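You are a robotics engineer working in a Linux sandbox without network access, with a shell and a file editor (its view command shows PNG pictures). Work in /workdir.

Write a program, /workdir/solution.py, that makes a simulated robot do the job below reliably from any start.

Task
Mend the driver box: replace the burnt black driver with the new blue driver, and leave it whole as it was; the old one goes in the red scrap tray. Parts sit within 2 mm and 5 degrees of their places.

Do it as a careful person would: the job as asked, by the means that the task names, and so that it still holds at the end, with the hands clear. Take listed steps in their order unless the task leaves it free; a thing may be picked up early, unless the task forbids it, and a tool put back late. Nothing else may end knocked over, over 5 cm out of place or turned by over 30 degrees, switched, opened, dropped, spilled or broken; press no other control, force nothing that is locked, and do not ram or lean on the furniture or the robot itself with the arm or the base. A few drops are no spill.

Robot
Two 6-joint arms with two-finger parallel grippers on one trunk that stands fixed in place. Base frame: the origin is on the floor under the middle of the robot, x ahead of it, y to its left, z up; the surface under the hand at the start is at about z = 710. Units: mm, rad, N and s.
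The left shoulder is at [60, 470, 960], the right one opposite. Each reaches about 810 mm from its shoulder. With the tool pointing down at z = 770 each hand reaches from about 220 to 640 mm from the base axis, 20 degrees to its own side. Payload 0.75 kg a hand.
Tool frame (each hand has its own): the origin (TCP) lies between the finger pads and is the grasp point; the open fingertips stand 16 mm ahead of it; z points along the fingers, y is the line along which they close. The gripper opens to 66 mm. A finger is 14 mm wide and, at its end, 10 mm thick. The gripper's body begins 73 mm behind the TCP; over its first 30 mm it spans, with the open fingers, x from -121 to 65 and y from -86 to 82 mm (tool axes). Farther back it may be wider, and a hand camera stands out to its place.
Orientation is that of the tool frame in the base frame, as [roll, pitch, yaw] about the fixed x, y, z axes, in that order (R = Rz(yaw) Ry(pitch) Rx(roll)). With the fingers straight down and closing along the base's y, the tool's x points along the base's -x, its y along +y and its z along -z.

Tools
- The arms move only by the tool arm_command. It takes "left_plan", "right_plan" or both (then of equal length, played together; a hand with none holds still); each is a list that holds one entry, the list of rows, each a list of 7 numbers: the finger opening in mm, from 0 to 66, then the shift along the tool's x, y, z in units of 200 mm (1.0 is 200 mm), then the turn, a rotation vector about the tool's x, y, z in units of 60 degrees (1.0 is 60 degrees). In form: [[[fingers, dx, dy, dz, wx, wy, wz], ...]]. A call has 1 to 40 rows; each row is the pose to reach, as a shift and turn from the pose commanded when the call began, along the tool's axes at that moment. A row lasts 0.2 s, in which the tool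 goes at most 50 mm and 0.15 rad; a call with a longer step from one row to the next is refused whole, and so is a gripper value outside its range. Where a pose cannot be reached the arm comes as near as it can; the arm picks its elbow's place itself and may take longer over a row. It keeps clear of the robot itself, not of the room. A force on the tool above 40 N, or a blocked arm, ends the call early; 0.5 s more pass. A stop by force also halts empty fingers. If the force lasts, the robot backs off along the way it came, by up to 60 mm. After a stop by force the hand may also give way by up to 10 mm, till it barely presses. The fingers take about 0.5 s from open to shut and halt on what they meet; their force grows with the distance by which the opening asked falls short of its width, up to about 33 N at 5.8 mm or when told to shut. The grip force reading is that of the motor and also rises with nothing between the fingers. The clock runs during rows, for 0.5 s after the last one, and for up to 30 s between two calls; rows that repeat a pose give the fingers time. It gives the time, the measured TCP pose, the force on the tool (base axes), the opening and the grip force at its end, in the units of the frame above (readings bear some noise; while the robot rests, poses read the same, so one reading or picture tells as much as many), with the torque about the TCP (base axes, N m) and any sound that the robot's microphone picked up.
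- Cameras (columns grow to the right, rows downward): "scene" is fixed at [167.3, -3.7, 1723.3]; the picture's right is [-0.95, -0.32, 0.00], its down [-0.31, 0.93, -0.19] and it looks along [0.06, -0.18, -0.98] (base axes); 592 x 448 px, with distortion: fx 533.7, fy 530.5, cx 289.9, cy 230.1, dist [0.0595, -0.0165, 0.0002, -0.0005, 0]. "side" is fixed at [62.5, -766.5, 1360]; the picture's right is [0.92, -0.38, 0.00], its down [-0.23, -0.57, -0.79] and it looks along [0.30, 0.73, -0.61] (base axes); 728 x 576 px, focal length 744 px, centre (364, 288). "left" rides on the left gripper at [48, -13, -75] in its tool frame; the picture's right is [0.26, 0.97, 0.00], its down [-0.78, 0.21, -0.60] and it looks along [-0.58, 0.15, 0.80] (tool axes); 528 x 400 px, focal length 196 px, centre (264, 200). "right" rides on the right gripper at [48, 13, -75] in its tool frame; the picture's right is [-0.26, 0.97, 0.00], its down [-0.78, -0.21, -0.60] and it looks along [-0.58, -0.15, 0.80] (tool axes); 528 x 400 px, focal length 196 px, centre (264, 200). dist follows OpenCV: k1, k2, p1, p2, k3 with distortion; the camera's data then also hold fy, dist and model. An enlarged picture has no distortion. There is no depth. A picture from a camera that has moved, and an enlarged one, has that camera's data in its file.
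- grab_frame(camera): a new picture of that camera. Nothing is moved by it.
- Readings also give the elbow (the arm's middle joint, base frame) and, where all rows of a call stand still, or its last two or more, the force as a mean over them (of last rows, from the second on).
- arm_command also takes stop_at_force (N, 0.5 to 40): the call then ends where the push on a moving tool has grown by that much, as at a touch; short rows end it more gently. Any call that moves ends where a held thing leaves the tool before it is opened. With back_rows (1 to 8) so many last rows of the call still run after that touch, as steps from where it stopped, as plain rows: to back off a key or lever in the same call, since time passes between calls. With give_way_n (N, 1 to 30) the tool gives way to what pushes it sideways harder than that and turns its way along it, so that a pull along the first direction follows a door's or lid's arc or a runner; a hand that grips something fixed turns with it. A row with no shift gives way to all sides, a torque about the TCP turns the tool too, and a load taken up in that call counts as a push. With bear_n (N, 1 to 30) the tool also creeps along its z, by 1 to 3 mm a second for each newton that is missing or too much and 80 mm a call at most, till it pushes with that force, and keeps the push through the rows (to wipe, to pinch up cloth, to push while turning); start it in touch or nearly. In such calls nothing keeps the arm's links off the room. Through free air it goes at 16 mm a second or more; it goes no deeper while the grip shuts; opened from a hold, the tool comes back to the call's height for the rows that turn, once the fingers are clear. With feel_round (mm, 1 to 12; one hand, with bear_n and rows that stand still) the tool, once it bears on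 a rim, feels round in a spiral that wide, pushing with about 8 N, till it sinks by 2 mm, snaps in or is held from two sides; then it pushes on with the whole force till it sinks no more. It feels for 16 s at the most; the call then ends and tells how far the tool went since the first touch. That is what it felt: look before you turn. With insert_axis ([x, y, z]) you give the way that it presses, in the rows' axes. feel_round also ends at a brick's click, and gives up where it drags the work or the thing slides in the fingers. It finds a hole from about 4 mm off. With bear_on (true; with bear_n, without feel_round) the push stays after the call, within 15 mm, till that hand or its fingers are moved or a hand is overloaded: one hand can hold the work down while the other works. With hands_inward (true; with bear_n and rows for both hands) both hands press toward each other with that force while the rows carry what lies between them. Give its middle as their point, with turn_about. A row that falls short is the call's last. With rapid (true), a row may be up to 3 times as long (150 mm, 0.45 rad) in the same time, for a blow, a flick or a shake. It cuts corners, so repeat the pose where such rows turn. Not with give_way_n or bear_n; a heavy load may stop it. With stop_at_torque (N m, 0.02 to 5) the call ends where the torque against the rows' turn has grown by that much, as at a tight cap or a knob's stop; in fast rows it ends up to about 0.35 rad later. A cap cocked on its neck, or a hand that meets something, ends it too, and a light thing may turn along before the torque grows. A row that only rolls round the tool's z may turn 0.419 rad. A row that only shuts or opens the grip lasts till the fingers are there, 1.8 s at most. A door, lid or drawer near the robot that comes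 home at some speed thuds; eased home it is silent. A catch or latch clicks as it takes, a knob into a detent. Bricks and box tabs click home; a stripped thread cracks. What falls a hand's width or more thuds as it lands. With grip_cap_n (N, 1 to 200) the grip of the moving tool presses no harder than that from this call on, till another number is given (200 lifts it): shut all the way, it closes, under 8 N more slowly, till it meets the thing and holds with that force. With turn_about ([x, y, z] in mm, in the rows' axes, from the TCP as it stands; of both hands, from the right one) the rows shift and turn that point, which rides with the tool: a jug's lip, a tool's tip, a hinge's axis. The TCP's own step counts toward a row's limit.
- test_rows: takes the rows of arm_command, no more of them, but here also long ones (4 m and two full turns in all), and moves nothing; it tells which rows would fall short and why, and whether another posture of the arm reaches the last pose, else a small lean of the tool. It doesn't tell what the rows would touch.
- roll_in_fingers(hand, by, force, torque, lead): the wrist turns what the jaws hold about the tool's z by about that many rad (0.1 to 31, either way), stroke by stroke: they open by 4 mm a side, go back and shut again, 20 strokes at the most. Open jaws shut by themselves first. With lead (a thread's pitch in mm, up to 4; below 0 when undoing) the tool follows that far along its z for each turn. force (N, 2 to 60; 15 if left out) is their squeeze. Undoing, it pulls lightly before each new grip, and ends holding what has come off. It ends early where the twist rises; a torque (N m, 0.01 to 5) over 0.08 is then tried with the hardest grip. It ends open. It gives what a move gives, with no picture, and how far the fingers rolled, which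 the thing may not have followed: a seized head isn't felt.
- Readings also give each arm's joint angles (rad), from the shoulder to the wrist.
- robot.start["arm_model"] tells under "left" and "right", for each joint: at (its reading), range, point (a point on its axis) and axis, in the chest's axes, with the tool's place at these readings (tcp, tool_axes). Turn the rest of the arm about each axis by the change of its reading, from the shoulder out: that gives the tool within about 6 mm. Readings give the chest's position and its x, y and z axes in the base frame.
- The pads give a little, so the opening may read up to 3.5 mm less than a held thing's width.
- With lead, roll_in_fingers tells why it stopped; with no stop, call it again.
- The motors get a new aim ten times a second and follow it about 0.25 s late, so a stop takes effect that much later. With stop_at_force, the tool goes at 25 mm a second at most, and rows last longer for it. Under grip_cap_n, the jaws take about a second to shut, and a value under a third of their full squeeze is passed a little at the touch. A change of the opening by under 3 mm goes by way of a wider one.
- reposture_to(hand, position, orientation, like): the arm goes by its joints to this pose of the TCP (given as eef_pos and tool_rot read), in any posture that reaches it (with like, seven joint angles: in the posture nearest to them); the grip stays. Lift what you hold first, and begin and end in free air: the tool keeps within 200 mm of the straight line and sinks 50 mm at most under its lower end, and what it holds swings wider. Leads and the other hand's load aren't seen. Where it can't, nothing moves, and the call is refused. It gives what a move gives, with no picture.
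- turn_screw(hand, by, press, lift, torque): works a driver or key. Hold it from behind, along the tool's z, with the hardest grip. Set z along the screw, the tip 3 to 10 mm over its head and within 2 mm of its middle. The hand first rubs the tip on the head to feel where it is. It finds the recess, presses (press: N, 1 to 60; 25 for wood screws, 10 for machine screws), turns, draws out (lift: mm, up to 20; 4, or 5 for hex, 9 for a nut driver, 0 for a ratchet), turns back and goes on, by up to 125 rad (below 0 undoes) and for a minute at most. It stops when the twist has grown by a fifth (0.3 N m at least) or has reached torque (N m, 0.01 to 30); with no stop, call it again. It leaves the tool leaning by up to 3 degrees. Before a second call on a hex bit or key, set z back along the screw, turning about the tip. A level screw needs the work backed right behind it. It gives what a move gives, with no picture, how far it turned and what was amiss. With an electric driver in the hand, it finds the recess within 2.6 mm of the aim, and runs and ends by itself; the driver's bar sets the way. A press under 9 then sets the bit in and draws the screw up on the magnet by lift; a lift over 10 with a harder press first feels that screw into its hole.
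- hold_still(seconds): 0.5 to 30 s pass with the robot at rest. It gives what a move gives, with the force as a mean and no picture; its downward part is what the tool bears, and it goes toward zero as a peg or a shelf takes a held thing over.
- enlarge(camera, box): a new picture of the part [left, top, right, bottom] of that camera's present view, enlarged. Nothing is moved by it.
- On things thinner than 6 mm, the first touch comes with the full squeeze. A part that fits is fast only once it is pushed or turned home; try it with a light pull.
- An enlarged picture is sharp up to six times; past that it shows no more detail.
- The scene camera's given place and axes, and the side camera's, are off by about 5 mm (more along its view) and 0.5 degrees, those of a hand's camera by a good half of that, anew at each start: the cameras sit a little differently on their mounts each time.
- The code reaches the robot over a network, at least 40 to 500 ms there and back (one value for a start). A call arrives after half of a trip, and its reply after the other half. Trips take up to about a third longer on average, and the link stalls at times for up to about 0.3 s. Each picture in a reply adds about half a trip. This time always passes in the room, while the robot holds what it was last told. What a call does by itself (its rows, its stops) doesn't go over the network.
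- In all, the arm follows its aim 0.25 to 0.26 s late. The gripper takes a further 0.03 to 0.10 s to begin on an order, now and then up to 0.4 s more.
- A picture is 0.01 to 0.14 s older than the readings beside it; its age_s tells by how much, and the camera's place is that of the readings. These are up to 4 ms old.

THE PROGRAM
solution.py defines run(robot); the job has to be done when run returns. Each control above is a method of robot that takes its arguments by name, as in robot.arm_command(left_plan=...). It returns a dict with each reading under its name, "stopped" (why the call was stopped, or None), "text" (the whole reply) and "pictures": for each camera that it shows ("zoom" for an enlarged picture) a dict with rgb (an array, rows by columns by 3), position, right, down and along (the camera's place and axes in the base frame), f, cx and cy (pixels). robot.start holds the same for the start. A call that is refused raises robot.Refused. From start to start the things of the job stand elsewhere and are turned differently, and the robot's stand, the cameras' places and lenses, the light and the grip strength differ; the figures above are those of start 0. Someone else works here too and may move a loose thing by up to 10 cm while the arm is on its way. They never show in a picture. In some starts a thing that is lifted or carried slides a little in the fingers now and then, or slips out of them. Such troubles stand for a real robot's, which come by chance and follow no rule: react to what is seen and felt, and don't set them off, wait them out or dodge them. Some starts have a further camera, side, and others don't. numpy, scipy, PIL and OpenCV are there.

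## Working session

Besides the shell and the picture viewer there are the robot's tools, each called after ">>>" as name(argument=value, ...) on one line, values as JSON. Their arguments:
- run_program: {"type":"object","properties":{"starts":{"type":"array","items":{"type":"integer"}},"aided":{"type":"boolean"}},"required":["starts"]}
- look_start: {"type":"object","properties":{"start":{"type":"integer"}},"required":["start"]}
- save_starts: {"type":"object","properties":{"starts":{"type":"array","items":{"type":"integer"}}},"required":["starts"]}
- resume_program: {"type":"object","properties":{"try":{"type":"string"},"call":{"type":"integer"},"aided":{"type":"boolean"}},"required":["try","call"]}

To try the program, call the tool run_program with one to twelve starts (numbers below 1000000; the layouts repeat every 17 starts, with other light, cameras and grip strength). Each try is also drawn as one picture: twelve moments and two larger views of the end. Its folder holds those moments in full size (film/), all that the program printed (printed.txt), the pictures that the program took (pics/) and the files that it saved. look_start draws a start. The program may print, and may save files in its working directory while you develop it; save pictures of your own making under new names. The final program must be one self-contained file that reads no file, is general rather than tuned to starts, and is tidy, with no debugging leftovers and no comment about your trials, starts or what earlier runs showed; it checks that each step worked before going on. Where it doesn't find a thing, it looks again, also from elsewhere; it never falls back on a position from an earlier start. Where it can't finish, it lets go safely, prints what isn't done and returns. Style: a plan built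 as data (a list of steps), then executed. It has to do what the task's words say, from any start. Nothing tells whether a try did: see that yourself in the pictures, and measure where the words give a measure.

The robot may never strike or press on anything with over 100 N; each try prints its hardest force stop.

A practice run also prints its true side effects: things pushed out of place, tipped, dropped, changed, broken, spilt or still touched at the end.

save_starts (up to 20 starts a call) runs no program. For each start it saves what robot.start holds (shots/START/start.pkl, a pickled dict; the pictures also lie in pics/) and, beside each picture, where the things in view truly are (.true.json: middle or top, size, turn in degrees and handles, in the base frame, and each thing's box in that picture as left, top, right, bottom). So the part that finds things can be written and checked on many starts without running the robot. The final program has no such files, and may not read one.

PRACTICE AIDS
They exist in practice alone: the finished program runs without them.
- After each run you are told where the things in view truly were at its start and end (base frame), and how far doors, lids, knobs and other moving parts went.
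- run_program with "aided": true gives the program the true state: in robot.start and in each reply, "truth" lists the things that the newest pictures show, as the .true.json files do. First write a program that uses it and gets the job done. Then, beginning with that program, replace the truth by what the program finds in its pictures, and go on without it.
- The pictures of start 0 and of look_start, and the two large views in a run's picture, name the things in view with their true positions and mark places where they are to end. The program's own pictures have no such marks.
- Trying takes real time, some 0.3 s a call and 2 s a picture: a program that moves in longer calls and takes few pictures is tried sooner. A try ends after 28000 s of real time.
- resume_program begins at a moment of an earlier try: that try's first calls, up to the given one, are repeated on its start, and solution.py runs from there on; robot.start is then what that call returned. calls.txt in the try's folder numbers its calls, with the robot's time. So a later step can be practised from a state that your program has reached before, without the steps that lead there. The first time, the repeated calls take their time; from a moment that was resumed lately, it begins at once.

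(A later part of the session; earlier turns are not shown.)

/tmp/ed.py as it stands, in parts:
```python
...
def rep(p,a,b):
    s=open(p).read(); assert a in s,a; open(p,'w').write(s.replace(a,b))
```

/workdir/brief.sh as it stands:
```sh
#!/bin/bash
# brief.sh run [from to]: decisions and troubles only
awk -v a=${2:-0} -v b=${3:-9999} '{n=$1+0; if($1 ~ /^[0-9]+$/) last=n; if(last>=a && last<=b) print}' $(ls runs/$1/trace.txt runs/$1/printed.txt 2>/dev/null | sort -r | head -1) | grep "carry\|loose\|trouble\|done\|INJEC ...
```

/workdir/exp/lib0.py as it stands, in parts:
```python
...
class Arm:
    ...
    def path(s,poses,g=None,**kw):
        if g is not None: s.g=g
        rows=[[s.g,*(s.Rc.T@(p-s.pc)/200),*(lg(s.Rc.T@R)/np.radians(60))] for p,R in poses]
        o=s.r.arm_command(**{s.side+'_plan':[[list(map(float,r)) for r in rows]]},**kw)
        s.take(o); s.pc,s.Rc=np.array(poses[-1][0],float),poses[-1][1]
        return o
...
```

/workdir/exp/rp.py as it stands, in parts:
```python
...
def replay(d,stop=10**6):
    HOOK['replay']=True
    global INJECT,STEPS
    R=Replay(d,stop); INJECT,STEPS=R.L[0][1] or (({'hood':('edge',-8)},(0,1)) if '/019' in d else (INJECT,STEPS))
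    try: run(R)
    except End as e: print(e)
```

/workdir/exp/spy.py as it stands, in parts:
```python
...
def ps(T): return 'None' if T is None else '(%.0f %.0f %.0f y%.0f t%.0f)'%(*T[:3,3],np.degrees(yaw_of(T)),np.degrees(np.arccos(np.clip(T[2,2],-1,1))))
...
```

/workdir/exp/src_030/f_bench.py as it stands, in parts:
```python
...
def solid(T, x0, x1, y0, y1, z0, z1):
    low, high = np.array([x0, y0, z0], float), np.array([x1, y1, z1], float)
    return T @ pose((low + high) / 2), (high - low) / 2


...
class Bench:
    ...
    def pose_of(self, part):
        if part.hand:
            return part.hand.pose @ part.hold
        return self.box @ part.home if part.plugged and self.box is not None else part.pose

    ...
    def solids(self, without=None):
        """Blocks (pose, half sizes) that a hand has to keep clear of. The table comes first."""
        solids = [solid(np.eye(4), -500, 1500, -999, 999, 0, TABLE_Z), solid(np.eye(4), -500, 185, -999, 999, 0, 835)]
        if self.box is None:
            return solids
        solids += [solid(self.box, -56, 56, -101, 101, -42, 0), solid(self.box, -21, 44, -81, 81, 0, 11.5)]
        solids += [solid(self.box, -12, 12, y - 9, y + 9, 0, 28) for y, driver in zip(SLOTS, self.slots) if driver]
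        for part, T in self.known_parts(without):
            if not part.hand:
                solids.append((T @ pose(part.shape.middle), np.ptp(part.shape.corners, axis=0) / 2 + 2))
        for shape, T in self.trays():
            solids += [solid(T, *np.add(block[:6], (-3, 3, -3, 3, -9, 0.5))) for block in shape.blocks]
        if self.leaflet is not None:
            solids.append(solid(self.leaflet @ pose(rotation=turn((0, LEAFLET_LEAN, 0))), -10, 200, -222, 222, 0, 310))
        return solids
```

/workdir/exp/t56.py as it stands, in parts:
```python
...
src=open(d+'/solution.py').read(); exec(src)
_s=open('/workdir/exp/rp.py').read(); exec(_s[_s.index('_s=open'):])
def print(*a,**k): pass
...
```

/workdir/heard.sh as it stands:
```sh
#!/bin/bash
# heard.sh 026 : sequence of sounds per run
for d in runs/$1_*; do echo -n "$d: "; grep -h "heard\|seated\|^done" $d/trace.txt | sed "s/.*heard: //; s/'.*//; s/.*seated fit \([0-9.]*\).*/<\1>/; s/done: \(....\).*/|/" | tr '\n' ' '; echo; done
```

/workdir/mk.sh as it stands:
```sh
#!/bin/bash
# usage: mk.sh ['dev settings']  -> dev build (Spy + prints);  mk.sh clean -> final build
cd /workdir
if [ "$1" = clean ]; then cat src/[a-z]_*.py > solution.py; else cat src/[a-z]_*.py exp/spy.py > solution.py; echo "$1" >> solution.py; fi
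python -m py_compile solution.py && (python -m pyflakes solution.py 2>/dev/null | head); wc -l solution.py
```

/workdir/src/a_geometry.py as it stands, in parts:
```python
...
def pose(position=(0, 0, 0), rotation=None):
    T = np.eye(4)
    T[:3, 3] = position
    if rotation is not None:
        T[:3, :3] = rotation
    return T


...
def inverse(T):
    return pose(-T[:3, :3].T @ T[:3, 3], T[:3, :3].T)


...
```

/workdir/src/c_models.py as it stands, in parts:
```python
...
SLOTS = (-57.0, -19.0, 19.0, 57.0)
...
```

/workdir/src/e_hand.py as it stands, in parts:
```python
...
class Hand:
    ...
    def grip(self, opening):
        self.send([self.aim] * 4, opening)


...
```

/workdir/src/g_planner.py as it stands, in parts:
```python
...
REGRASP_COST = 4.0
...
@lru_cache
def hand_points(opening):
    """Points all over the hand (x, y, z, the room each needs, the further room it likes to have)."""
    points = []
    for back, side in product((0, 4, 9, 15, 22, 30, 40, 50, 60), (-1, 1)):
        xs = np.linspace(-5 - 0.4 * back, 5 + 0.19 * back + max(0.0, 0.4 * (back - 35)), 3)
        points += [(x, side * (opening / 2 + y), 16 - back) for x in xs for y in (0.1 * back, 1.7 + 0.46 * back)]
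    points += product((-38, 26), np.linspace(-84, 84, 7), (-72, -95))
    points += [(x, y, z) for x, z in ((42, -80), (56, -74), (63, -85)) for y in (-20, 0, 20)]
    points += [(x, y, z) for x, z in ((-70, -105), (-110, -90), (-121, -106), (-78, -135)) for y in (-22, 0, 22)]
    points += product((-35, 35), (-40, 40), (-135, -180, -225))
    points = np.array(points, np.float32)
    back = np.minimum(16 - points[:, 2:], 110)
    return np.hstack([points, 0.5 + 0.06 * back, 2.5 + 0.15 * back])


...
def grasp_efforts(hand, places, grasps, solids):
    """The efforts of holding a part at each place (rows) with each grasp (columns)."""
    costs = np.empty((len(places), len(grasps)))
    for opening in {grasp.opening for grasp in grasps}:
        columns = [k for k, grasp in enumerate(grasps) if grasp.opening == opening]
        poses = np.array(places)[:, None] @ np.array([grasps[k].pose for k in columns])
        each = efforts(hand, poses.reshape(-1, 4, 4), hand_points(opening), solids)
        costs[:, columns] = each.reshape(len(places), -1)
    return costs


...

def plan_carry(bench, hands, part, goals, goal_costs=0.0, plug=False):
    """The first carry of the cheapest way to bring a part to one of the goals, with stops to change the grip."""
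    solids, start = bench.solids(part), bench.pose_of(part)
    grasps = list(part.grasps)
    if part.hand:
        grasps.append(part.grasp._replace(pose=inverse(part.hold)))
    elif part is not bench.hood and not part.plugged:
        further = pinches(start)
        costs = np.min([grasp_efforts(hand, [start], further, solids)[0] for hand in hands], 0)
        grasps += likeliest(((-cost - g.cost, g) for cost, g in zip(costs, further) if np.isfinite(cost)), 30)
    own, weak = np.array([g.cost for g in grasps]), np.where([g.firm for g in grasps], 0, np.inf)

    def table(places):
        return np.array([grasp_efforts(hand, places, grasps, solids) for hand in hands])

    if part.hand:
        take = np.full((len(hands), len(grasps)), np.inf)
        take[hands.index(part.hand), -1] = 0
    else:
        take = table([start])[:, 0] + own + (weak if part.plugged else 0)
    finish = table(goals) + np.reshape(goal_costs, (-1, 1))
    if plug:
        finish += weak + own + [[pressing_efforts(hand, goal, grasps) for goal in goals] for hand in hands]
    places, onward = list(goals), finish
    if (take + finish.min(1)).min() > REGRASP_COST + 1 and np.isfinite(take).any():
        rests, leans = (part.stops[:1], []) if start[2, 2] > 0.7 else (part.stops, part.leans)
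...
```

```bash
cd /workdir; ./brief.sh 034_start180 0 999 'hold\|driver fit' | head -90
```

```text
19  82.6 driver fit 240 1.63 (513 248 712 y122 t1)
19  82.6 loose new driver scene True (513 248 710 y122 t0) [([504.0, 247.0, 722.0], 122.0, 0)]
done: find the box, the trays and the new driver
19  82.6 carry hood left grasp (0 0 34 y-90 t180) firm True to (306 123 710 y180 t0) True
[28] ['heard: pop'] None
33 113.0 hold True [-0.1 1.7 -1.0 | -0.3 -0.1 0.0]
33 113.0 carry hood left grasp (0 -2 35 y-90 t180) firm True to (306 123 710 y180 t0) True
35 118.6 hold True [0.2 1.7 -0.8 | -0.5 -0.6 0.1]
41 128.6 loose hood left True (308 124 710 y-180 t0) [([302.0, 126.0, 727.0], 0.0, 0)]
done: take the hood off and set it down
done: find the burnt driver
44 135.1 carry burnt driver left grasp (-4 0 31 y180 t150) firm True to (360 -115 714 y-60 t0) True
[57] ['heard: pop'] None
58 180.1 carry burnt driver left grasp (-4 0 31 y180 t150) firm True to (360 -115 714 y-60 t0) True
INJECT at row 2 of 15
[59] [] lost it (injected)
trouble: the left arm stopped: lost it (injected)
trouble: the burnt driver slipped out of the fingers
64 193.1 driver fit 240 0.92 (405 50 752 y0 t0)
64 193.1 driver fit 900 1.51 (402 62 760 y12 t52)
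64 193.1 loose burnt driver scene True (402 62 760 y12 t52) [([399.0, 54.0, 765.0], 12.0, 52)]
71 221.5 carry burnt driver right grasp (1 1 31 y-90 t175) firm False to (360 -110 714 y0 t0) True
74 232.7 driver fit 1 1.31 (402 64 756 y12 t52)
74 232.7 loose burnt driver right True (402 64 756 y12 t52) [([399.0, 54.0, 765.0], 12.0, 52)]
77 242.7 driver fit 1 1.54 (402 63 757 y12 t52)
77 242.7 loose burnt driver right True (402 63 757 y12 t52) [([399.0, 54.0, 765.0], 12.0, 52)]
[84] ['heard: pop'] None
85 260.3 carry burnt driver right grasp (1 1 31 y-90 t175) firm False to (360 -110 714 y0 t0) True
87 266.5 carry burnt driver right grasp (1 1 31 y-90 t175) firm False to (380 -125 714 y-6 t0) True
95 281.6 driver fit 2 1.61 (381 -125 723 y-7 t4)
95 281.6 loose burnt driver right True (379 -130 714 y-7 t0) [([360.0, -117.0, 726.0], -6.0, 0)]
done: put the burnt driver in the scrap tray
95 281.6 carry new driver left grasp (1 0 30 y-0 t180) firm True to (410 70 755 y0 t0) True
98 295.8 driver fit 2 1.57 (512 252 709 y122 t0)
98 295.8 loose new driver left True (513 252 710 y122 t0) [([504.0, 247.0, 722.0], 122.0, 0), ([357.0, -144.0, 726.0], -11.0, 0)]
100 299.1 driver fit 2 1.55 (513 252 710 y122 t1)
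100 299.1 loose new driver left True (512 252 710 y122 t0) [([504.0, 247.0, 722.0], 122.0, 0), ([357.0, -144.0, 726.0], -11.0, 0)]
109 314.1 driver fit 1 1.61 (512 254 749 y122 t1)
109 314.1 hold True [0.4 -0.0 1.6 | 0.2 -1.0 -0.0]
109 314.1 carry new driver left grasp (1 0 29 y0 t179) firm True to (410 70 755 y0 t0) True
INJECT at row 11 of 24
[110] [] lost it (injected)
trouble: the left arm stopped: lost it (injected)
trouble: the new driver slipped out of the fingers
115 327.7 driver fit 240 1.50 (544 128 721 y-68 t99)
115 327.7 loose new driver scene True (543 127 721 y-68 t100) [([550.0, 134.0, 718.0], 112.0, 100), ([357.0, -144.0, 726.0], -11.0, 0)]
122 354.8 carry new driver left grasp (-0 -10 5 y90 t70) firm False to (475 218 721 y-30 t100) False
125 394.6 driver fit 1 1.63 (545 126 719 y-67 t99)
125 394.6 loose new driver left True (545 125 721 y-67 t100) [([550.0, 134.0, 718.0], 112.0, 100), ([357.0, -144.0, 726.0], -11.0, 0)]
127 397.6 driver fit 1 1.64 (545 125 721 y-67 t100)
127 397.6 loose new driver left True (545 125 721 y-67 t100) [([550.0, 134.0, 718.0], 112.0, 100), ([357.0, -144.0, 726.0], -11.0, 0)]
138 416.3 driver fit 1 1.63 (550 121 769 y-66 t99)
138 416.3 hold True [0.1 -3.8 -0.4 | 0.1 -1.1 -0.0]
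trouble: no hand can carry the new driver from where it is
trouble: no hand can carry the new driver from where it is
trouble: no hand can carry the new driver from where it is
trouble: no hand can carry the new driver from where it is
trouble: no hand can carry the new driver from where it is
trouble: no hand can carry the new driver from where it is
trouble: no hand can carry the new driver from where it is
trouble: no hand can carry the new driver from where it is
not done: plug the new driver in; put the hood back; move the hands clear
calls 167 pics 64 robot time 635.4 real 1416 cpu 302
```

```bash
cd /workdir; ./brief.sh 034_start174 90 999 'hold\|driver fit' | head -90
```

```text
90 303.1 driver fit 2 1.52 (294 -41 752 y0 t1)
90 303.1 loose burnt driver right True (293 -42 752 y0 t0) [([305.0, -36.0, 765.0], 0.0, 0)]
93 314.5 driver fit 2 1.48 (293 -42 752 y1 t0)
93 314.5 loose burnt driver right True (294 -42 752 y1 t0) [([305.0, -36.0, 765.0], 0.0, 0)]
98 325.9 carry burnt driver right grasp (1 -3 31 y-90 t165) firm False to (245 -215 714 y90 t0) True
106 341.8 driver fit 2 1.54 (244 -214 713 y90 t4)
106 341.8 loose burnt driver right True (250 -215 714 y90 t0) [([261.0, -202.0, 726.0], 89.0, 0)]
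done: put the burnt driver in the scrap tray
106 341.8 carry new driver left grasp (0 0 31 y180 t175) firm True to (294 -34 755 y0 t0) True
109 356.5 driver fit 2 1.48 (332 166 716 y-10 t1)
109 356.5 loose new driver left True (333 167 714 y-10 t0) [([348.0, 173.0, 726.0], -9.0, 0)]
111 359.5 driver fit 2 1.50 (333 167 714 y-11 t0)
111 359.5 loose new driver left True (334 167 714 y-11 t0) [([348.0, 173.0, 726.0], -9.0, 0)]
116 367.7 driver fit 1 1.56 (334 167 755 y-11 t2)
116 367.7 hold True [1.3 0.0 0.0 | -0.1 -2.0 -0.2]
116 367.7 carry new driver left grasp (-0 -0 31 y-180 t177) firm True to (294 -34 755 y0 t0) True
INJECT at row 7 of 20
[117] [] lost it (injected)
trouble: the left arm stopped: lost it (injected)
trouble: the new driver slipped out of the fingers
122 379.5 driver fit 240 1.32 (322 100 721 y-109 t100)
122 379.5 loose new driver scene True (322 99 721 y-109 t100) [([323.0, 110.0, 718.0], 71.0, 100)]
128 403.8 carry new driver left grasp (-1 16 11 y8 t82) firm False to (393 79 721 y150 t100) False
131 443.6 driver fit 1 1.50 (316 100 718 y-111 t99)
131 443.6 loose new driver left True (317 100 721 y-111 t100) [([323.0, 110.0, 718.0], 71.0, 100)]
133 446.4 driver fit 1 1.45 (317 101 721 y-111 t99)
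133 446.4 loose new driver left True (317 101 721 y-111 t100) [([323.0, 110.0, 718.0], 71.0, 100)]
[137] [] stopped in row 5 (left hand): the held thing left the tool; the commanded pose is now the measured one
trouble: the left arm stopped: stopped in row 5 (left hand): the held thing left the tool; the commanded pose is now the measured one
trouble: the new driver slipped out of the fingers
145 468.4 driver fit 240 0.90 (304 117 720 y-101 t100)
145 468.4 driver fit 900 1.47 (304 117 735 y-102 t136)
145 468.4 loose new driver scene True (302 116 738 y-102 t136) [([308.0, 125.0, 724.0], 78.0, 136)]
151 494.6 carry new driver left grasp (0 10 5 y90 t70) firm False to (428 114 721 y150 t100) False
154 526.2 driver fit 1 1.61 (309 117 736 y-102 t137)
154 526.2 loose new driver left True (309 117 736 y-102 t137) [([308.0, 125.0, 724.0], 78.0, 136)]
156 529.1 driver fit 1 1.59 (310 116 736 y-102 t137)
156 529.1 loose new driver left True (310 116 736 y-102 t137) [([308.0, 125.0, 724.0], 78.0, 136)]
161 537.0 driver fit 1 1.59 (306 116 781 y-104 t139)
161 537.0 hold True [0.3 5.3 -0.8 | 2.5 -1.7 0.6]
trouble: no hand can carry the new driver from where it is
trouble: no hand can carry the new driver from where it is
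trouble: no hand can carry the new driver from where it is
trouble: no hand can carry the new driver from where it is
trouble: no hand can carry the new driver from where it is
trouble: no hand can carry the new driver from where it is
trouble: no hand can carry the new driver from where it is
not done: plug the new driver in; put the hood back; move the hands clear
calls 181 pics 69 robot time 702.4 real 1458 cpu 366
```

```bash
cd /workdir; ./brief.sh 034_start160 44 300 'SCRAP' | cut -c1-140 | head -90
```

```text
done: find the burnt driver
45 134.0 carry burnt driver right grasp (2 0 31 y180 t175) firm True to (350 -260 714 y0 t0) True
[54] ['heard: pop'] None
55 164.1 carry burnt driver right grasp (2 0 31 y180 t175) firm True to (350 -260 714 y0 t0) True
INJECT at row 6 of 18
[56] [] lost it (injected)
trouble: the right arm stopped: lost it (injected)
trouble: the burnt driver slipped out of the fingers
61 176.0 loose burnt driver scene True (435 -190 721 y137 t100) [([450.0, -181.0, 718.0], -43.0, 100)]
67 199.5 pattern SCRAP_PATTERN [('0.84', '(350 -260 710 y-180 t0)')]
67 199.5 pattern SCRAP_PATTERN [('0.41', '(340 -250 710 y-180 t0)')]
67 199.5 pattern SCRAP_PATTERN [('0.64', '(345 -250 710 y-180 t0)')]
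67 199.5 carry burnt driver right grasp (-3 16 9 y13 t78) firm False to (344 -271 725 y150 t100) True
69 226.3 loose burnt driver right True (438 -189 721 y136 t100) [([450.0, -181.0, 718.0], -43.0, 100)]
71 229.2 loose burnt driver right True (438 -190 721 y136 t100) [([450.0, -181.0, 718.0], -43.0, 100)]
79 243.8 carry burnt driver right grasp (-3 16 12 y11 t90) firm False to (350 -272 720 y-180 t74) True
[80] [] stopped in row 5 (right hand): the held thing left the tool; the commanded pose is now the measured one
trouble: the right arm stopped: stopped in row 5 (right hand): the held thing left the tool; the commanded pose is now the measured one
trouble: the burnt driver slipped out of the fingers
90 254.0 loose burnt driver scene False None [([397.0, -191.0, 721.0], -12.0, 105)]
98 254.0 loose burnt driver side False None [([397.0, -191.0, 721.0], -12.0, 105)]
106 335.2 loose burnt driver right False None [([397.0, -191.0, 721.0], -12.0, 105)]
114 383.3 loose burnt driver right True (225 -157 732 y-164 t111) [([397.0, -191.0, 721.0], -12.0, 105)]
121 451.1 pattern SCRAP_PATTERN [('0.84', '(350 -260 710 y-180 t0)')]
121 451.1 pattern SCRAP_PATTERN [('0.43', '(340 -250 710 y-180 t0)')]
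121 451.1 pattern SCRAP_PATTERN [('0.65', '(350 -250 710 y-180 t0)')]
121 451.1 carry burnt driver right grasp (7 0 -0 y0 t40) firm False to (361 -260 729 y180 t112) True
127 478.7 loose burnt driver right False (225 -157 732 y-164 t111) [([397.0, -191.0, 721.0], -12.0, 105)]
trouble: the burnt driver is not where it was
140 505.8 loose burnt driver scene False (225 -157 732 y-164 t111) [([397.0, -191.0, 721.0], -12.0, 105)]
149 505.8 loose burnt driver side False (225 -157 732 y-164 t111) [([397.0, -191.0, 721.0], -12.0, 105)]
158 591.9 loose burnt driver right False (225 -157 732 y-164 t111) [([397.0, -191.0, 721.0], -12.0, 105)]
162 634.8 loose burnt driver right True (383 -190 724 y168 t105) [([397.0, -191.0, 721.0], -12.0, 105)]
169 663.9 pattern SCRAP_PATTERN [('0.83', '(350 -260 710 y-180 t0)')]
169 663.9 pattern SCRAP_PATTERN [('0.54', '(345 -250 710 y-180 t0)')]
169 663.9 pattern SCRAP_PATTERN [('0.63', '(350 -250 710 y-180 t0)')]
169 663.9 carry burnt driver right grasp (-19 2 8 y80 t75) firm False to (338 -260 728 y180 t105) True
176 696.2 loose burnt driver right False (383 -190 724 y168 t105) [([397.0, -191.0, 721.0], -12.0, 105)]
trouble: the burnt driver is not where it was
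190 744.2 loose burnt driver scene True (377 -188 724 y168 t105) [([397.0, -191.0, 721.0], -12.0, 105)]
196 805.2 pattern SCRAP_PATTERN [('0.83', '(350 -260 710 y-180 t0)')]
196 805.2 pattern SCRAP_PATTERN [('0.39', '(340 -250 710 y-180 t0)')]
196 805.2 pattern SCRAP_PATTERN [('0.63', '(350 -250 710 y-180 t0)')]
196 805.2 carry burnt driver right grasp (-19 2 7 y-103 t73) firm False to (338 -260 728 y180 t105) True
198 838.7 loose burnt driver right True (382 -188 724 y168 t105) [([397.0, -191.0, 721.0], -12.0, 105)]
200 841.9 loose burnt driver right True (382 -188 724 y168 t105) [([397.0, -191.0, 721.0], -12.0, 105)]
trouble: the fingers shut to 8 mm, which is not on the burnt driver
220 866.1 loose burnt driver scene True (378 -193 725 y-28 t112) [([397.0, -199.0, 721.0], -28.0, 105)]
226 915.8 pattern SCRAP_PATTERN [('0.83', '(340 -275 710 y-6 t0)')]
226 915.8 pattern SCRAP_PATTERN [('0.56', '(335 -265 710 y-12 t0)')]
226 915.8 pattern SCRAP_PATTERN [('0.65', '(340 -265 710 y-6 t0)')]
226 915.8 carry burnt driver right grasp (22 0 4 y11 t78) firm False to (335 -264 723 y114 t74) True
228 947.7 loose burnt driver right True (388 -192 723 y-30 t104) [([397.0, -199.0, 721.0], -28.0, 105)]
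230 950.6 loose burnt driver right True (386 -191 721 y-28 t104) [([397.0, -199.0, 721.0], -28.0, 105)]
230 950.6 carry burnt driver right grasp (19 -1 10 y111 t86) firm False to (335 -264 723 y114 t74) True
232 982.1 loose burnt driver right True (384 -194 719 y-27 t102) [([397.0, -199.0, 721.0], -28.0, 105)]
234 985.0 loose burnt driver right True (383 -194 719 y-27 t102) [([397.0, -199.0, 721.0], -28.0, 105)]
238 993.3 carry burnt driver right grasp (19 -0 10 y179 t86) firm False to (335 -264 723 y114 t74) True
240 1000.6 pattern SCRAP_PATTERN [('0.47', '(345 -270 710 y-102 t0)')]
252 1012.9 loose burnt driver right True (339 -267 728 y107 t105) [([350.0, -281.0, 725.0], -73.0, 105)]
done: put the burnt driver in the scrap tray
252 1012.9 carry new driver right grasp (1 0 30 y90 t180) firm False to (293 -60 710 y180 t0) False
255 1042.4 loose new driver right True (490 -82 710 y-124 t0) [([491.0, -83.0, 722.0], 236.0, 0)]
257 1045.4 loose new driver right True (490 -82 710 y-124 t0) [([491.0, -83.0, 722.0], 236.0, 0)]
262 1053.7 carry new driver right grasp (1 -0 32 y89 t179) firm False to (293 -60 710 y180 t0) False
INJECT at row 9 of 18
[263] [] lost it (injected)
trouble: the right arm stopped: lost it (injected)
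trouble: the new driver slipped out of the fingers
273 1069.9 loose new driver scene True (250 34 721 y-24 t100) [([254.0, 23.0, 721.0], 246.0, 105)]
279 1111.6 pattern SCRAP_PATTERN [('0.83', '(340 -275 710 y-6 t0)')]
279 1111.6 pattern SCRAP_PATTERN [('0.42', '(330 -260 710 y-12 t0)')]
279 1111.6 pattern SCRAP_PATTERN [('0.66', '(340 -265 710 y-6 t0)')]
279 1111.6 carry new driver left grasp (4 16 10 y-20 t80) firm False to (468 137 721 y180 t100) False
284 1146.1 loose new driver left True (252 32 724 y66 t105) [([254.0, 23.0, 721.0], 246.0, 105)]
284 1146.1 carry new driver left grasp (-19 4 8 y70 t74) firm False to (433 103 724 y-90 t105) False
286 1169.3 loose new driver left True (253 33 724 y66 t105) [([254.0, 23.0, 721.0], 246.0, 105)]
288 1172.4 loose new driver left True (252 33 724 y66 t105) [([254.0, 23.0, 721.0], 246.0, 105)]
293 1180.5 carry new driver left grasp (-19 4 10 y69 t90) firm False to (252 -120 719 y-60 t74) False
```

```bash
cd /workdir; cat exp/ed.py; cat exp/rp.py; python - <<'E'
import sys; sys.path.insert(0,'exp')
from ed import *
p='src/g_planner.py'
rep(p,'''def hand_points(opening):
    """Points all over the hand (x, y, z, the room each needs, the further room it likes to have)."""''','''def hand_points(opening, shut=None):
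    """Points all over the hand, and on its pads when they have shut to a width (x, y, z, the room each needs,
    the further room it likes to have)."""''')
rep(p,'''        points += [(x, side * (opening / 2 + y), 16 - back) for x in xs for y in (0.1 * back, 1.7 + 0.46 * back)]
''','''        ys = {opening / 2 + 1.7 + 0.46 * back} | {gap / 2 + 0.1 * back for gap in (opening, shut or opening)}
        points += [(x, side * y, 16 - back) for x in xs for y in ys]
''')
rep(p,'''    for opening in {grasp.opening for grasp in grasps}:
        columns = [k for k, grasp in enumerate(grasps) if grasp.opening == opening]
''','''    for gaps in {(grasp.opening, grasp.width) for grasp in grasps}:
        columns = [k for k, grasp in enumerate(grasps) if (grasp.opening, grasp.width) == gaps]
''')
rep(p,"hand_points(opening), solids)\n        costs[:, columns]","hand_points(*gaps), solids)\n        costs[:, columns]")
rep(p,'''        grasps.append(part.grasp._replace(pose=inverse(part.hold)))
''','''        present = part.grasp._replace(pose=inverse(part.hold))
        grasps += [present._replace(pose=present.pose @ pose((0, 0, -7)), firm=False), present]
''')
rep(p,"take[hands.index(part.hand), -1] = 0","take[hands.index(part.hand), -2:] = REGRASP_COST, 0")
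rep(p,'''    """The first carry of the cheapest way to bring a part to one of the goals, with stops to change the grip."""
''','''    """The first carry of the cheapest way to bring a part to one of the goals, with stops to change the grip.
    A part that sits deep in the fingers may be let go when their tips touch, a little over its place."""
''')
p='src/f_bench.py'
rep(p,'''        solids += [solid(self.box, -12, 12, y - 9, y + 9, 0, 28) for y, driver in zip(SLOTS, self.slots) if driver]
''','''        for y in (y for y, driver in zip(SLOTS, self.slots) if driver):
            solids += [solid(self.box, -12, 12, y - 9, y + 9, 0, 15), solid(self.box, -7, 9, y - 7.5, y + 7.5, 0, 28)]
''')
E
./mk.sh; timeout 570 python exp/t12.py 2>&1 | awk '/^start/{printf "\n%s ",$2} /head/{printf "[%s %s h%s t%s f%s] ",substr($1,1,1),($1=="new"?$3:$2),($1=="new"?$5:$4),($1=="new"?$7:$6),($1=="new"?$9:$8)} /Trouble|trouble|no hand/{print}'
```

```text
def sub(p,a,b,new):
    s=open(p).read(); i=s.index(a); j=s.index(b,i) if b else len(s); open(p,'w').write(s[:i]+new+s[j:])
def rep(p,a,b):
    s=open(p).read(); assert a in s,a; open(p,'w').write(s.replace(a,b))
# replay: exec this, set HOOK[...] then replay('runs/x')
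import glob,sys
for f in sorted(glob.glob('/workdir/src/[a-z]_*.py'))+['/workdir/exp/spy.py']: exec(open(f).read())
_s=open('/workdir/exp/pm.py').read(); exec(_s[_s.index('def draw'):])
class End(BaseException): pass
class Replay:
    class Refused(Exception): pass
    def __init__(s,d,stop): s.L=pickle.load(open(d+'/log.pkl','rb')); s.start=s.L[0][2]; s.i=0; s.stop=stop
    def __getattr__(s,k):
        def g(**kw):
            s.i+=1
            if s.i>=min(len(s.L),s.stop+1): raise End('end')
            n,a,o=s.L[s.i]
            if n!=k or a.get('camera')!=kw.get('camera') or set(a)!=set(kw): raise End('diverged at %d: %s vs %s'%(s.i,n,k))
            if isinstance(o,str): raise s.Refused(o)
            return o
        return g
def replay(d,stop=10**6):
    HOOK['replay']=True
    global INJECT,STEPS
    R=Replay(d,stop); INJECT,STEPS=R.L[0][1] or (({'hood':('edge',-8)},(0,1)) if '/019' in d else (INJECT,STEPS))
    try: run(R)
    except End as e: print(e)
2137 solution.py

0 [h r h90 t0 f1] [b r h0 t10 f1] [n r h0 t-25 f1] [h r h90 t0 f1] 
1 [h r h-90 t10 f1] [b r h-180 t5 f1] [n r h0 t20 f1] [n r h-180 t5 f1] [h r h-90 t10 f1] 
2 [h l h-90 t-10 f1] [b r h-180 t-5 f1] [n r h0 t0 f1] [h l h90 t5 f1] 
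3 [h r h90 t-10 f1] [b r h0 t0 f1] [n l h-180 t-10 f1] [h r h90 t-10 f1] 
4 [h r h90 t0 f1] [b r h0 t5 f1] [n l h-180 t0 f1] [h r h90 t0 f1] 
5 [h r h-90 t0 f1] [b r h0 t5 f1] [n l h0 t5 f1] [n r h0 t5 f1] [h r h-90 t0 f1] 
6 [h l h90 t10 f1] [b r h-180 t30 f1] [n l h-90 t-100 f0] [n l h-90 t-60 f0] [n l h-180 t15 f1] [h l h90 t10 f1] 
7 [h r h-90 t0 f1] [b r h0 t5 f1] [n r h-90 t-5 f0] [n r h-180 t0 f1] [h r h-90 t0 f1] 
8 [h r h-90 t10 f1] [b r h-180 t5 f1] [n r h-180 t25 f1] [h r h-90 t10 f1] 
9 [h r h-90 t10 f1] [b r h-180 t5 f1] [n l h0 t-10 f1] [n r h-180 t5 f1] [h r h-90 t10 f1] 
10 [h l h-90 t0 f1] [b l h0 t-25 f1] [n l h-180 t0 f1] [h l h-90 t0 f1] 
11 [h l h90 t25 f1] [b r h-180 t20 f1] [n r h0 t-15 f1] [h l h90 t20 f1] 
12 [h r h-90 t15 f1] [b r h0 t-15 f1] [n l h-180 t0 f1] [h r h-90 t10 f1] 
13 [h r h-90 t0 f1] [b r h0 t0 f1] [n l h-180 t-30 f1] [n r h0 t0 f1] [h r h-90 t0 f1] 
14 [h r h90 t0 f1] [b r h0 t5 f1] [n l h0 t-5 f1] [n r h0 t0 f1] [h r h90 t0 f1] 
15 [h r h90 t0 f1] [b r h0 t5 f1] [n l h-180 t10 f1] [n r h-180 t10 f1] [h r h90 t0 f1] 
16 [h r h90 t0 f1] [b r h0 t10 f1] [n r h0 t-25 f1] [h r h90 t0 f1] 
```

```bash
cd /workdir; cat > /tmp/r1.py <<'E'
exec(open('/workdir/exp/rp.py').read())
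import io,contextlib
def h(n,c,b,hands,p,*a):
    if n>=71:
        T=b.pose_of(p)@c.grasp.pose
        builtins.print('PLAN',n,c.hand.side,ps(c.grasp.pose),c.grasp.width,c.grasp.opening,c.grasp.cost,'in box frame',ps(inverse(b.box)@T), 'part',ps(inverse(b.box)@b.pose_of(p)),file=sys.stderr)
HOOK['plan_carry']=h
with contextlib.redirect_stdout(io.StringIO()) as f: replay('/workdir/runs/034_start180',72)
builtins.print(f.getvalue()[-600:])
E
python /tmp/r1.py; cat exp/t55.py | head -60
```

```text
SPARES_PATTERN [('0.81', '(360 275 710 y-6 t0)')]
   71 221.5 pattern SPARES_PATTERN [('0.78', '(360 275 710 y-174 t0)')]
   71 221.5 pattern LEAFLET_PATTERN [('0.70', '(645 -35 710 y-3 t0)')]
   71 221.5 pattern LEAFLET_PATTERN [('0.39', '(665 -45 710 y6 t0)')]
   71 221.5 pattern LEAFLET_PATTERN [('0.55', '(650 -35 710 y-6 t0)')]
   71 221.5 carry burnt driver left grasp (1 9 28 y-90 t125) firm False to (366 -120 720 y-150 t74) True
   72 232.7 move r 22 (300 -340 1020 y-130 t155) miss [108.1 379.5 -178.5 | 22.3 -6.1 51.6] w 27.8 Fz 2.5
calls 73 pics 29 robot time 232.7 real 121 cpu 123
end

__name__='x'; exec(open('exp/t12.py').read())
rng=np.random.default_rng(int(sys.argv[1])); N=int(sys.argv[2]); stat={}
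W={s:world(s) for s in range(17)}
for n in range(N):
    s=rng.integers(17); B,H,t=W[s]; B.hood.plugged=False; B.slots=('good',None,'good','good'); p=B.burnt
    k=rng.choice([0,0,0,0,1,2,1,2,3,4,9,9]); onbox=rng.random()<.3
    for _ in range(200):
        xy=rng.uniform(-1,1,2)*((45,90) if onbox else (115,160)); P=apply(B.box,(*xy,0))
        if over(CLOSED_BOX,B.box,P)!=onbox: continue
        T=flat_pose(*P[:2],B.support(P),rng.uniform(-3.2,3.2))@DRIVER_RESTS[k]
        pts=np.c_[DRIVER_OUTLINE.points[::9],np.zeros((len(DRIVER_OUTLINE.points[::9]),1)),np.ones((len(DRIVER_OUTLINE.points[::9]),1))]
        S=B.solids(p)
        if onbox:
            S=S[:3]+S[4:]
            if -30<xy[0]<52: T=raised(T,6)
        if room_left([raised(T,.6)],pts,S)[0]>=0: break
    else: continue
    S=B.solids(p); best=[]
    for G in p.grasps,pinches(T):
        best.append(min((grasp_efforts(h,[T],G,S)[0]+[g.cost for g in G]).min() for h in H))
    key=('box' if onbox else 'table','up' if k==0 else 'down' if k==9 else 'side'); stat.setdefault(key,[]).append(np.isfinite(best[0])+2*np.isfinite(min(best))*(not np.isfinite(best[0])))
    if not np.isfinite(min(best)): print(s,key,xy.round(),B.box[:2,3].round(),'leaf',B.leaflet[0,3].round()-B.box[0,3].round(),'yaw %.0f'%np.degrees(yaw_of(T)))
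for k in sorted(stat): print(k,'none/normal/pinch',np.bincount(stat[k],minlength=3))PLAN 71 left (1 9 28 y-90 t125) 13.8 28.0 2.7693877551020405 in box frame (-4 -43 32 y-78 t177) part (-8 -27 8 y12 t52)
```

```bash
cd /workdir; ./mk.sh "INJECT={'new driver':(.15,.95),'burnt driver':(.1,.8)}"
```

```text
2137 solution.py
```

>>> run_program(starts=[174,180,177,178], aided=true)

```text
start 174: the program ran to its end; ended at 953 s after 286 calls; force stops 0; side effects: none; picture: runs/035_start174/film.png
truly, at the start (base frame, mm): blue driver middle [305.0, 47.0, 768.0], turned -90.0 degrees; blue driver middle [305.0, 9.0, 768.0], turned -90.0 degrees; blue driver middle [348.0, 173.0, 726.0], turned -99.0 degrees; blue driver middle [305.0, -67.0, 768.0], turned -90.0 degrees; white slotted hood middle [305.0, -10.0, 770.0], turned -90.0 degrees; burnt black driver middle [305.0, -29.0, 768.0], turned -90.0 degrees; red scrap tray top [255.0, -210.0, 714.0], turned -90.0 degrees; stepper driver box middle [305.0, -10.0, 736.0], turned -90.0 degrees; red scrap tray middle [255.0, -210.0, 722.0], turned -90.0 degrees; green spares tray middle [348.0, 173.0, 714.0], turned -99.0 degrees; leaflet middle [631.0, -90.0, 843.0], turned -108.0 degrees
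truly, at the end (base frame, mm): blue driver middle [305.0, 47.0, 768.0], turned -90.0 degrees; blue driver middle [305.0, 9.0, 768.0], turned -90.0 degrees; blue driver middle [305.0, -29.0, 767.0], turned -90.0 degrees; blue driver middle [305.0, -67.0, 768.0], turned -90.0 degrees; white slotted hood middle [305.0, -10.0, 770.0], turned -90.0 degrees; burnt black driver middle [253.0, -200.0, 726.0], turned -79.0 degrees; red scrap tray top [255.0, -210.0, 714.0], turned -90.0 degrees; red scrap tray middle [255.0, -210.0, 722.0], turned -90.0 degrees; green spares tray middle [348.0, 173.0, 714.0], turned -99.0 degrees; stepper driver box middle [305.0, -10.0, 736.0], turned -90.0 degrees
trouble: the right arm stopped: stopped in row 5 (right hand): the held thing left the tool; the commanded pose is now the measured one
trouble: the hood slipped out of the fingers
trouble: the right arm stopped: stopped in row 13 (right hand): the held thing left the tool; the commanded pose is now the measured one
trouble: the hood slipped out of the fingers
trouble: the right arm stopped: lost it (injected)
trouble: the burnt driver slipped out of the fingers
trouble: the left arm stopped: lost it (injected)
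trouble: the new driver slipped out of the fingers
trouble: the left arm stopped: stopped in row 13 (left hand): the held thing left the tool; the commanded pose is now the measured one
trouble: the new driver slipped out of the fingers
trouble: the right arm stopped: stopped in row 1 (right hand): the held thing left the tool; the commanded pose is now the measured one
trouble: the hood slipped out of the fingers
calls 286 pics 105 robot time 953.2 real 1473 cpu 424

start 180: the program ran to its end; ended at 673 s after 222 calls; force stops 0; side effects: none; picture: runs/035_start180/film.png
truly, at the start (base frame, mm): blue driver middle [405.0, 147.0, 768.0], turned -90.0 degrees; blue driver middle [405.0, 109.0, 768.0], turned -90.0 degrees; blue driver middle [504.0, 247.0, 722.0], turned 32.0 degrees; blue driver middle [405.0, 33.0, 768.0], turned -90.0 degrees; white slotted hood middle [405.0, 90.0, 770.0], turned -90.0 degrees; burnt black driver middle [405.0, 71.0, 768.0], turned -90.0 degrees; red scrap tray top [355.0, -110.0, 714.0], turned -90.0 degrees; red scrap tray middle [355.0, -110.0, 722.0], turned -90.0 degrees; green spares tray middle [355.0, 280.0, 714.0], turned -90.0 degrees; stepper driver box middle [405.0, 90.0, 736.0], turned -90.0 degrees; leaflet middle [735.0, -41.0, 843.0], turned -94.0 degrees
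truly, at the end (base frame, mm): blue driver middle [405.0, 147.0, 768.0], turned -90.0 degrees; blue driver middle [405.0, 109.0, 768.0], turned -90.0 degrees; blue driver middle [405.0, 71.0, 767.0], turned -90.0 degrees; blue driver middle [405.0, 33.0, 768.0], turned -90.0 degrees; white slotted hood middle [405.0, 90.0, 770.0], turned -90.0 degrees; burnt black driver middle [361.0, -108.0, 726.0], turned -60.0 degrees; red scrap tray top [355.0, -110.0, 714.0], turned -90.0 degrees; green spares tray middle [355.0, 280.0, 714.0], turned -90.0 degrees; red scrap tray middle [355.0, -110.0, 722.0], turned -90.0 degrees; stepper driver box middle [405.0, 90.0, 736.0], turned -90.0 degrees
trouble: the left arm stopped: lost it (injected)
trouble: the burnt driver slipped out of the fingers
trouble: the left arm stopped: lost it (injected)
trouble: the new driver slipped out of the fingers
calls 222 pics 73 robot time 672.4 real 1005 cpu 240

start 177: the program ran to its end; ended at 842 s after 237 calls; force stops 0; side effects: none; picture: runs/035_start177/film.png
truly, at the start (base frame, mm): blue driver middle [405.0, -3.0, 768.0], turned -90.0 degrees; blue driver middle [405.0, -41.0, 768.0], turned -90.0 degrees; blue driver middle [491.0, -83.0, 722.0], turned 146.0 degrees; blue driver middle [405.0, -117.0, 768.0], turned -90.0 degrees; white slotted hood middle [405.0, -60.0, 770.0], turned -90.0 degrees; burnt black driver middle [405.0, -79.0, 768.0], turned -90.0 degrees; red scrap tray top [355.0, -260.0, 714.0], turned -90.0 degrees; red scrap tray middle [355.0, -260.0, 722.0], turned -90.0 degrees; stepper driver box middle [405.0, -60.0, 736.0], turned -90.0 degrees; green spares tray middle [355.0, 130.0, 714.0], turned -90.0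 degrees; leaflet middle [631.0, -68.0, 843.0], turned -89.0 degrees
truly, at the end (base frame, mm): blue driver middle [405.0, -3.0, 768.0], turned -90.0 degrees; blue driver middle [405.0, -41.0, 768.0], turned -90.0 degrees; blue driver middle [405.0, -79.0, 767.0], turned -90.0 degrees; blue driver middle [405.0, -117.0, 768.0], turned -90.0 degrees; white slotted hood middle [405.0, -60.0, 770.0], turned -90.0 degrees; burnt black driver middle [360.0, -264.0, 725.0], turned -146.0 degrees; red scrap tray top [355.0, -260.0, 714.0], turned -90.0 degrees; red scrap tray middle [355.0, -260.0, 722.0], turned -90.0 degrees; green spares tray middle [355.0, 130.0, 714.0], turned -90.0 degrees; stepper driver box middle [405.0, -60.0, 736.0], turned -90.0 degrees
trouble: the right arm stopped: lost it (injected)
trouble: the burnt driver slipped out of the fingers
trouble: the right arm stopped: lost it (injected)
trouble: the new driver slipped out of the fingers
calls 237 pics 90 robot time 842.2 real 1346 cpu 414

start 178: the program ran to its end; ended at 446 s after 150 calls; force stops 0; side effects: none; picture: runs/035_start178/film.png
truly, at the start (base frame, mm): blue driver middle [455.0, -3.0, 768.0], turned -90.0 degrees; blue driver middle [455.0, -41.0, 768.0], turned -90.0 degrees; blue driver middle [563.0, -56.0, 722.0], turned -75.0 degrees; blue driver middle [455.0, -117.0, 768.0], turned -90.0 degrees; white slotted hood middle [455.0, -60.0, 770.0], turned -90.0 degrees; burnt black driver middle [455.0, -79.0, 768.0], turned -90.0 degrees; red scrap tray top [405.0, -260.0, 714.0], turned -90.0 degrees; red scrap tray middle [405.0, -260.0, 722.0], turned -90.0 degrees; green spares tray middle [405.0, 130.0, 714.0], turned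 -90.0 degrees; stepper driver box middle [455.0, -60.0, 736.0], turned -90.0 degrees
truly, at the end (base frame, mm): blue driver middle [455.0, -3.0, 768.0], turned -90.0 degrees; blue driver middle [455.0, -41.0, 768.0], turned -90.0 degrees; blue driver middle [455.0, -79.0, 767.0], turned -90.0 degrees; blue driver middle [455.0, -117.0, 768.0], turned -90.0 degrees; white slotted hood middle [455.0, -60.0, 770.0], turned -90.0 degrees; burnt black driver middle [411.0, -251.0, 726.0], turned -91.0 degrees; red scrap tray top [405.0, -260.0, 714.0], turned -90.0 degrees; red scrap tray middle [405.0, -260.0, 722.0], turned -90.0 degrees; green spares tray middle [405.0, 130.0, 714.0], turned -90.0 degrees; stepper driver box middle [455.0, -60.0, 736.0], turned -90.0 degrees
trouble: the right arm stopped: lost it (injected)
trouble: the burnt driver slipped out of the fingers
trouble: the right arm stopped: lost it (injected)
trouble: the new driver slipped out of the fingers
calls 150 pics 57 robot time 446.4 real 686 cpu 164
```

```bash
cd /workdir; ./heard.sh 035; rm -rf exp/src_035; cp -r src exp/src_035; ./mk.sh
```

```text
runs/035_start174: | pop | | pop | thud thud snap <0.80> | snap | | 
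runs/035_start177: | pop | | pop thud | snap <0.86> | snap | | 
runs/035_start178: | pop | | pop thud | thud snap <0.94> | snap | | 
runs/035_start180: | pop | | pop | thud snap <0.87> | snap | | 
2137 solution.py
```

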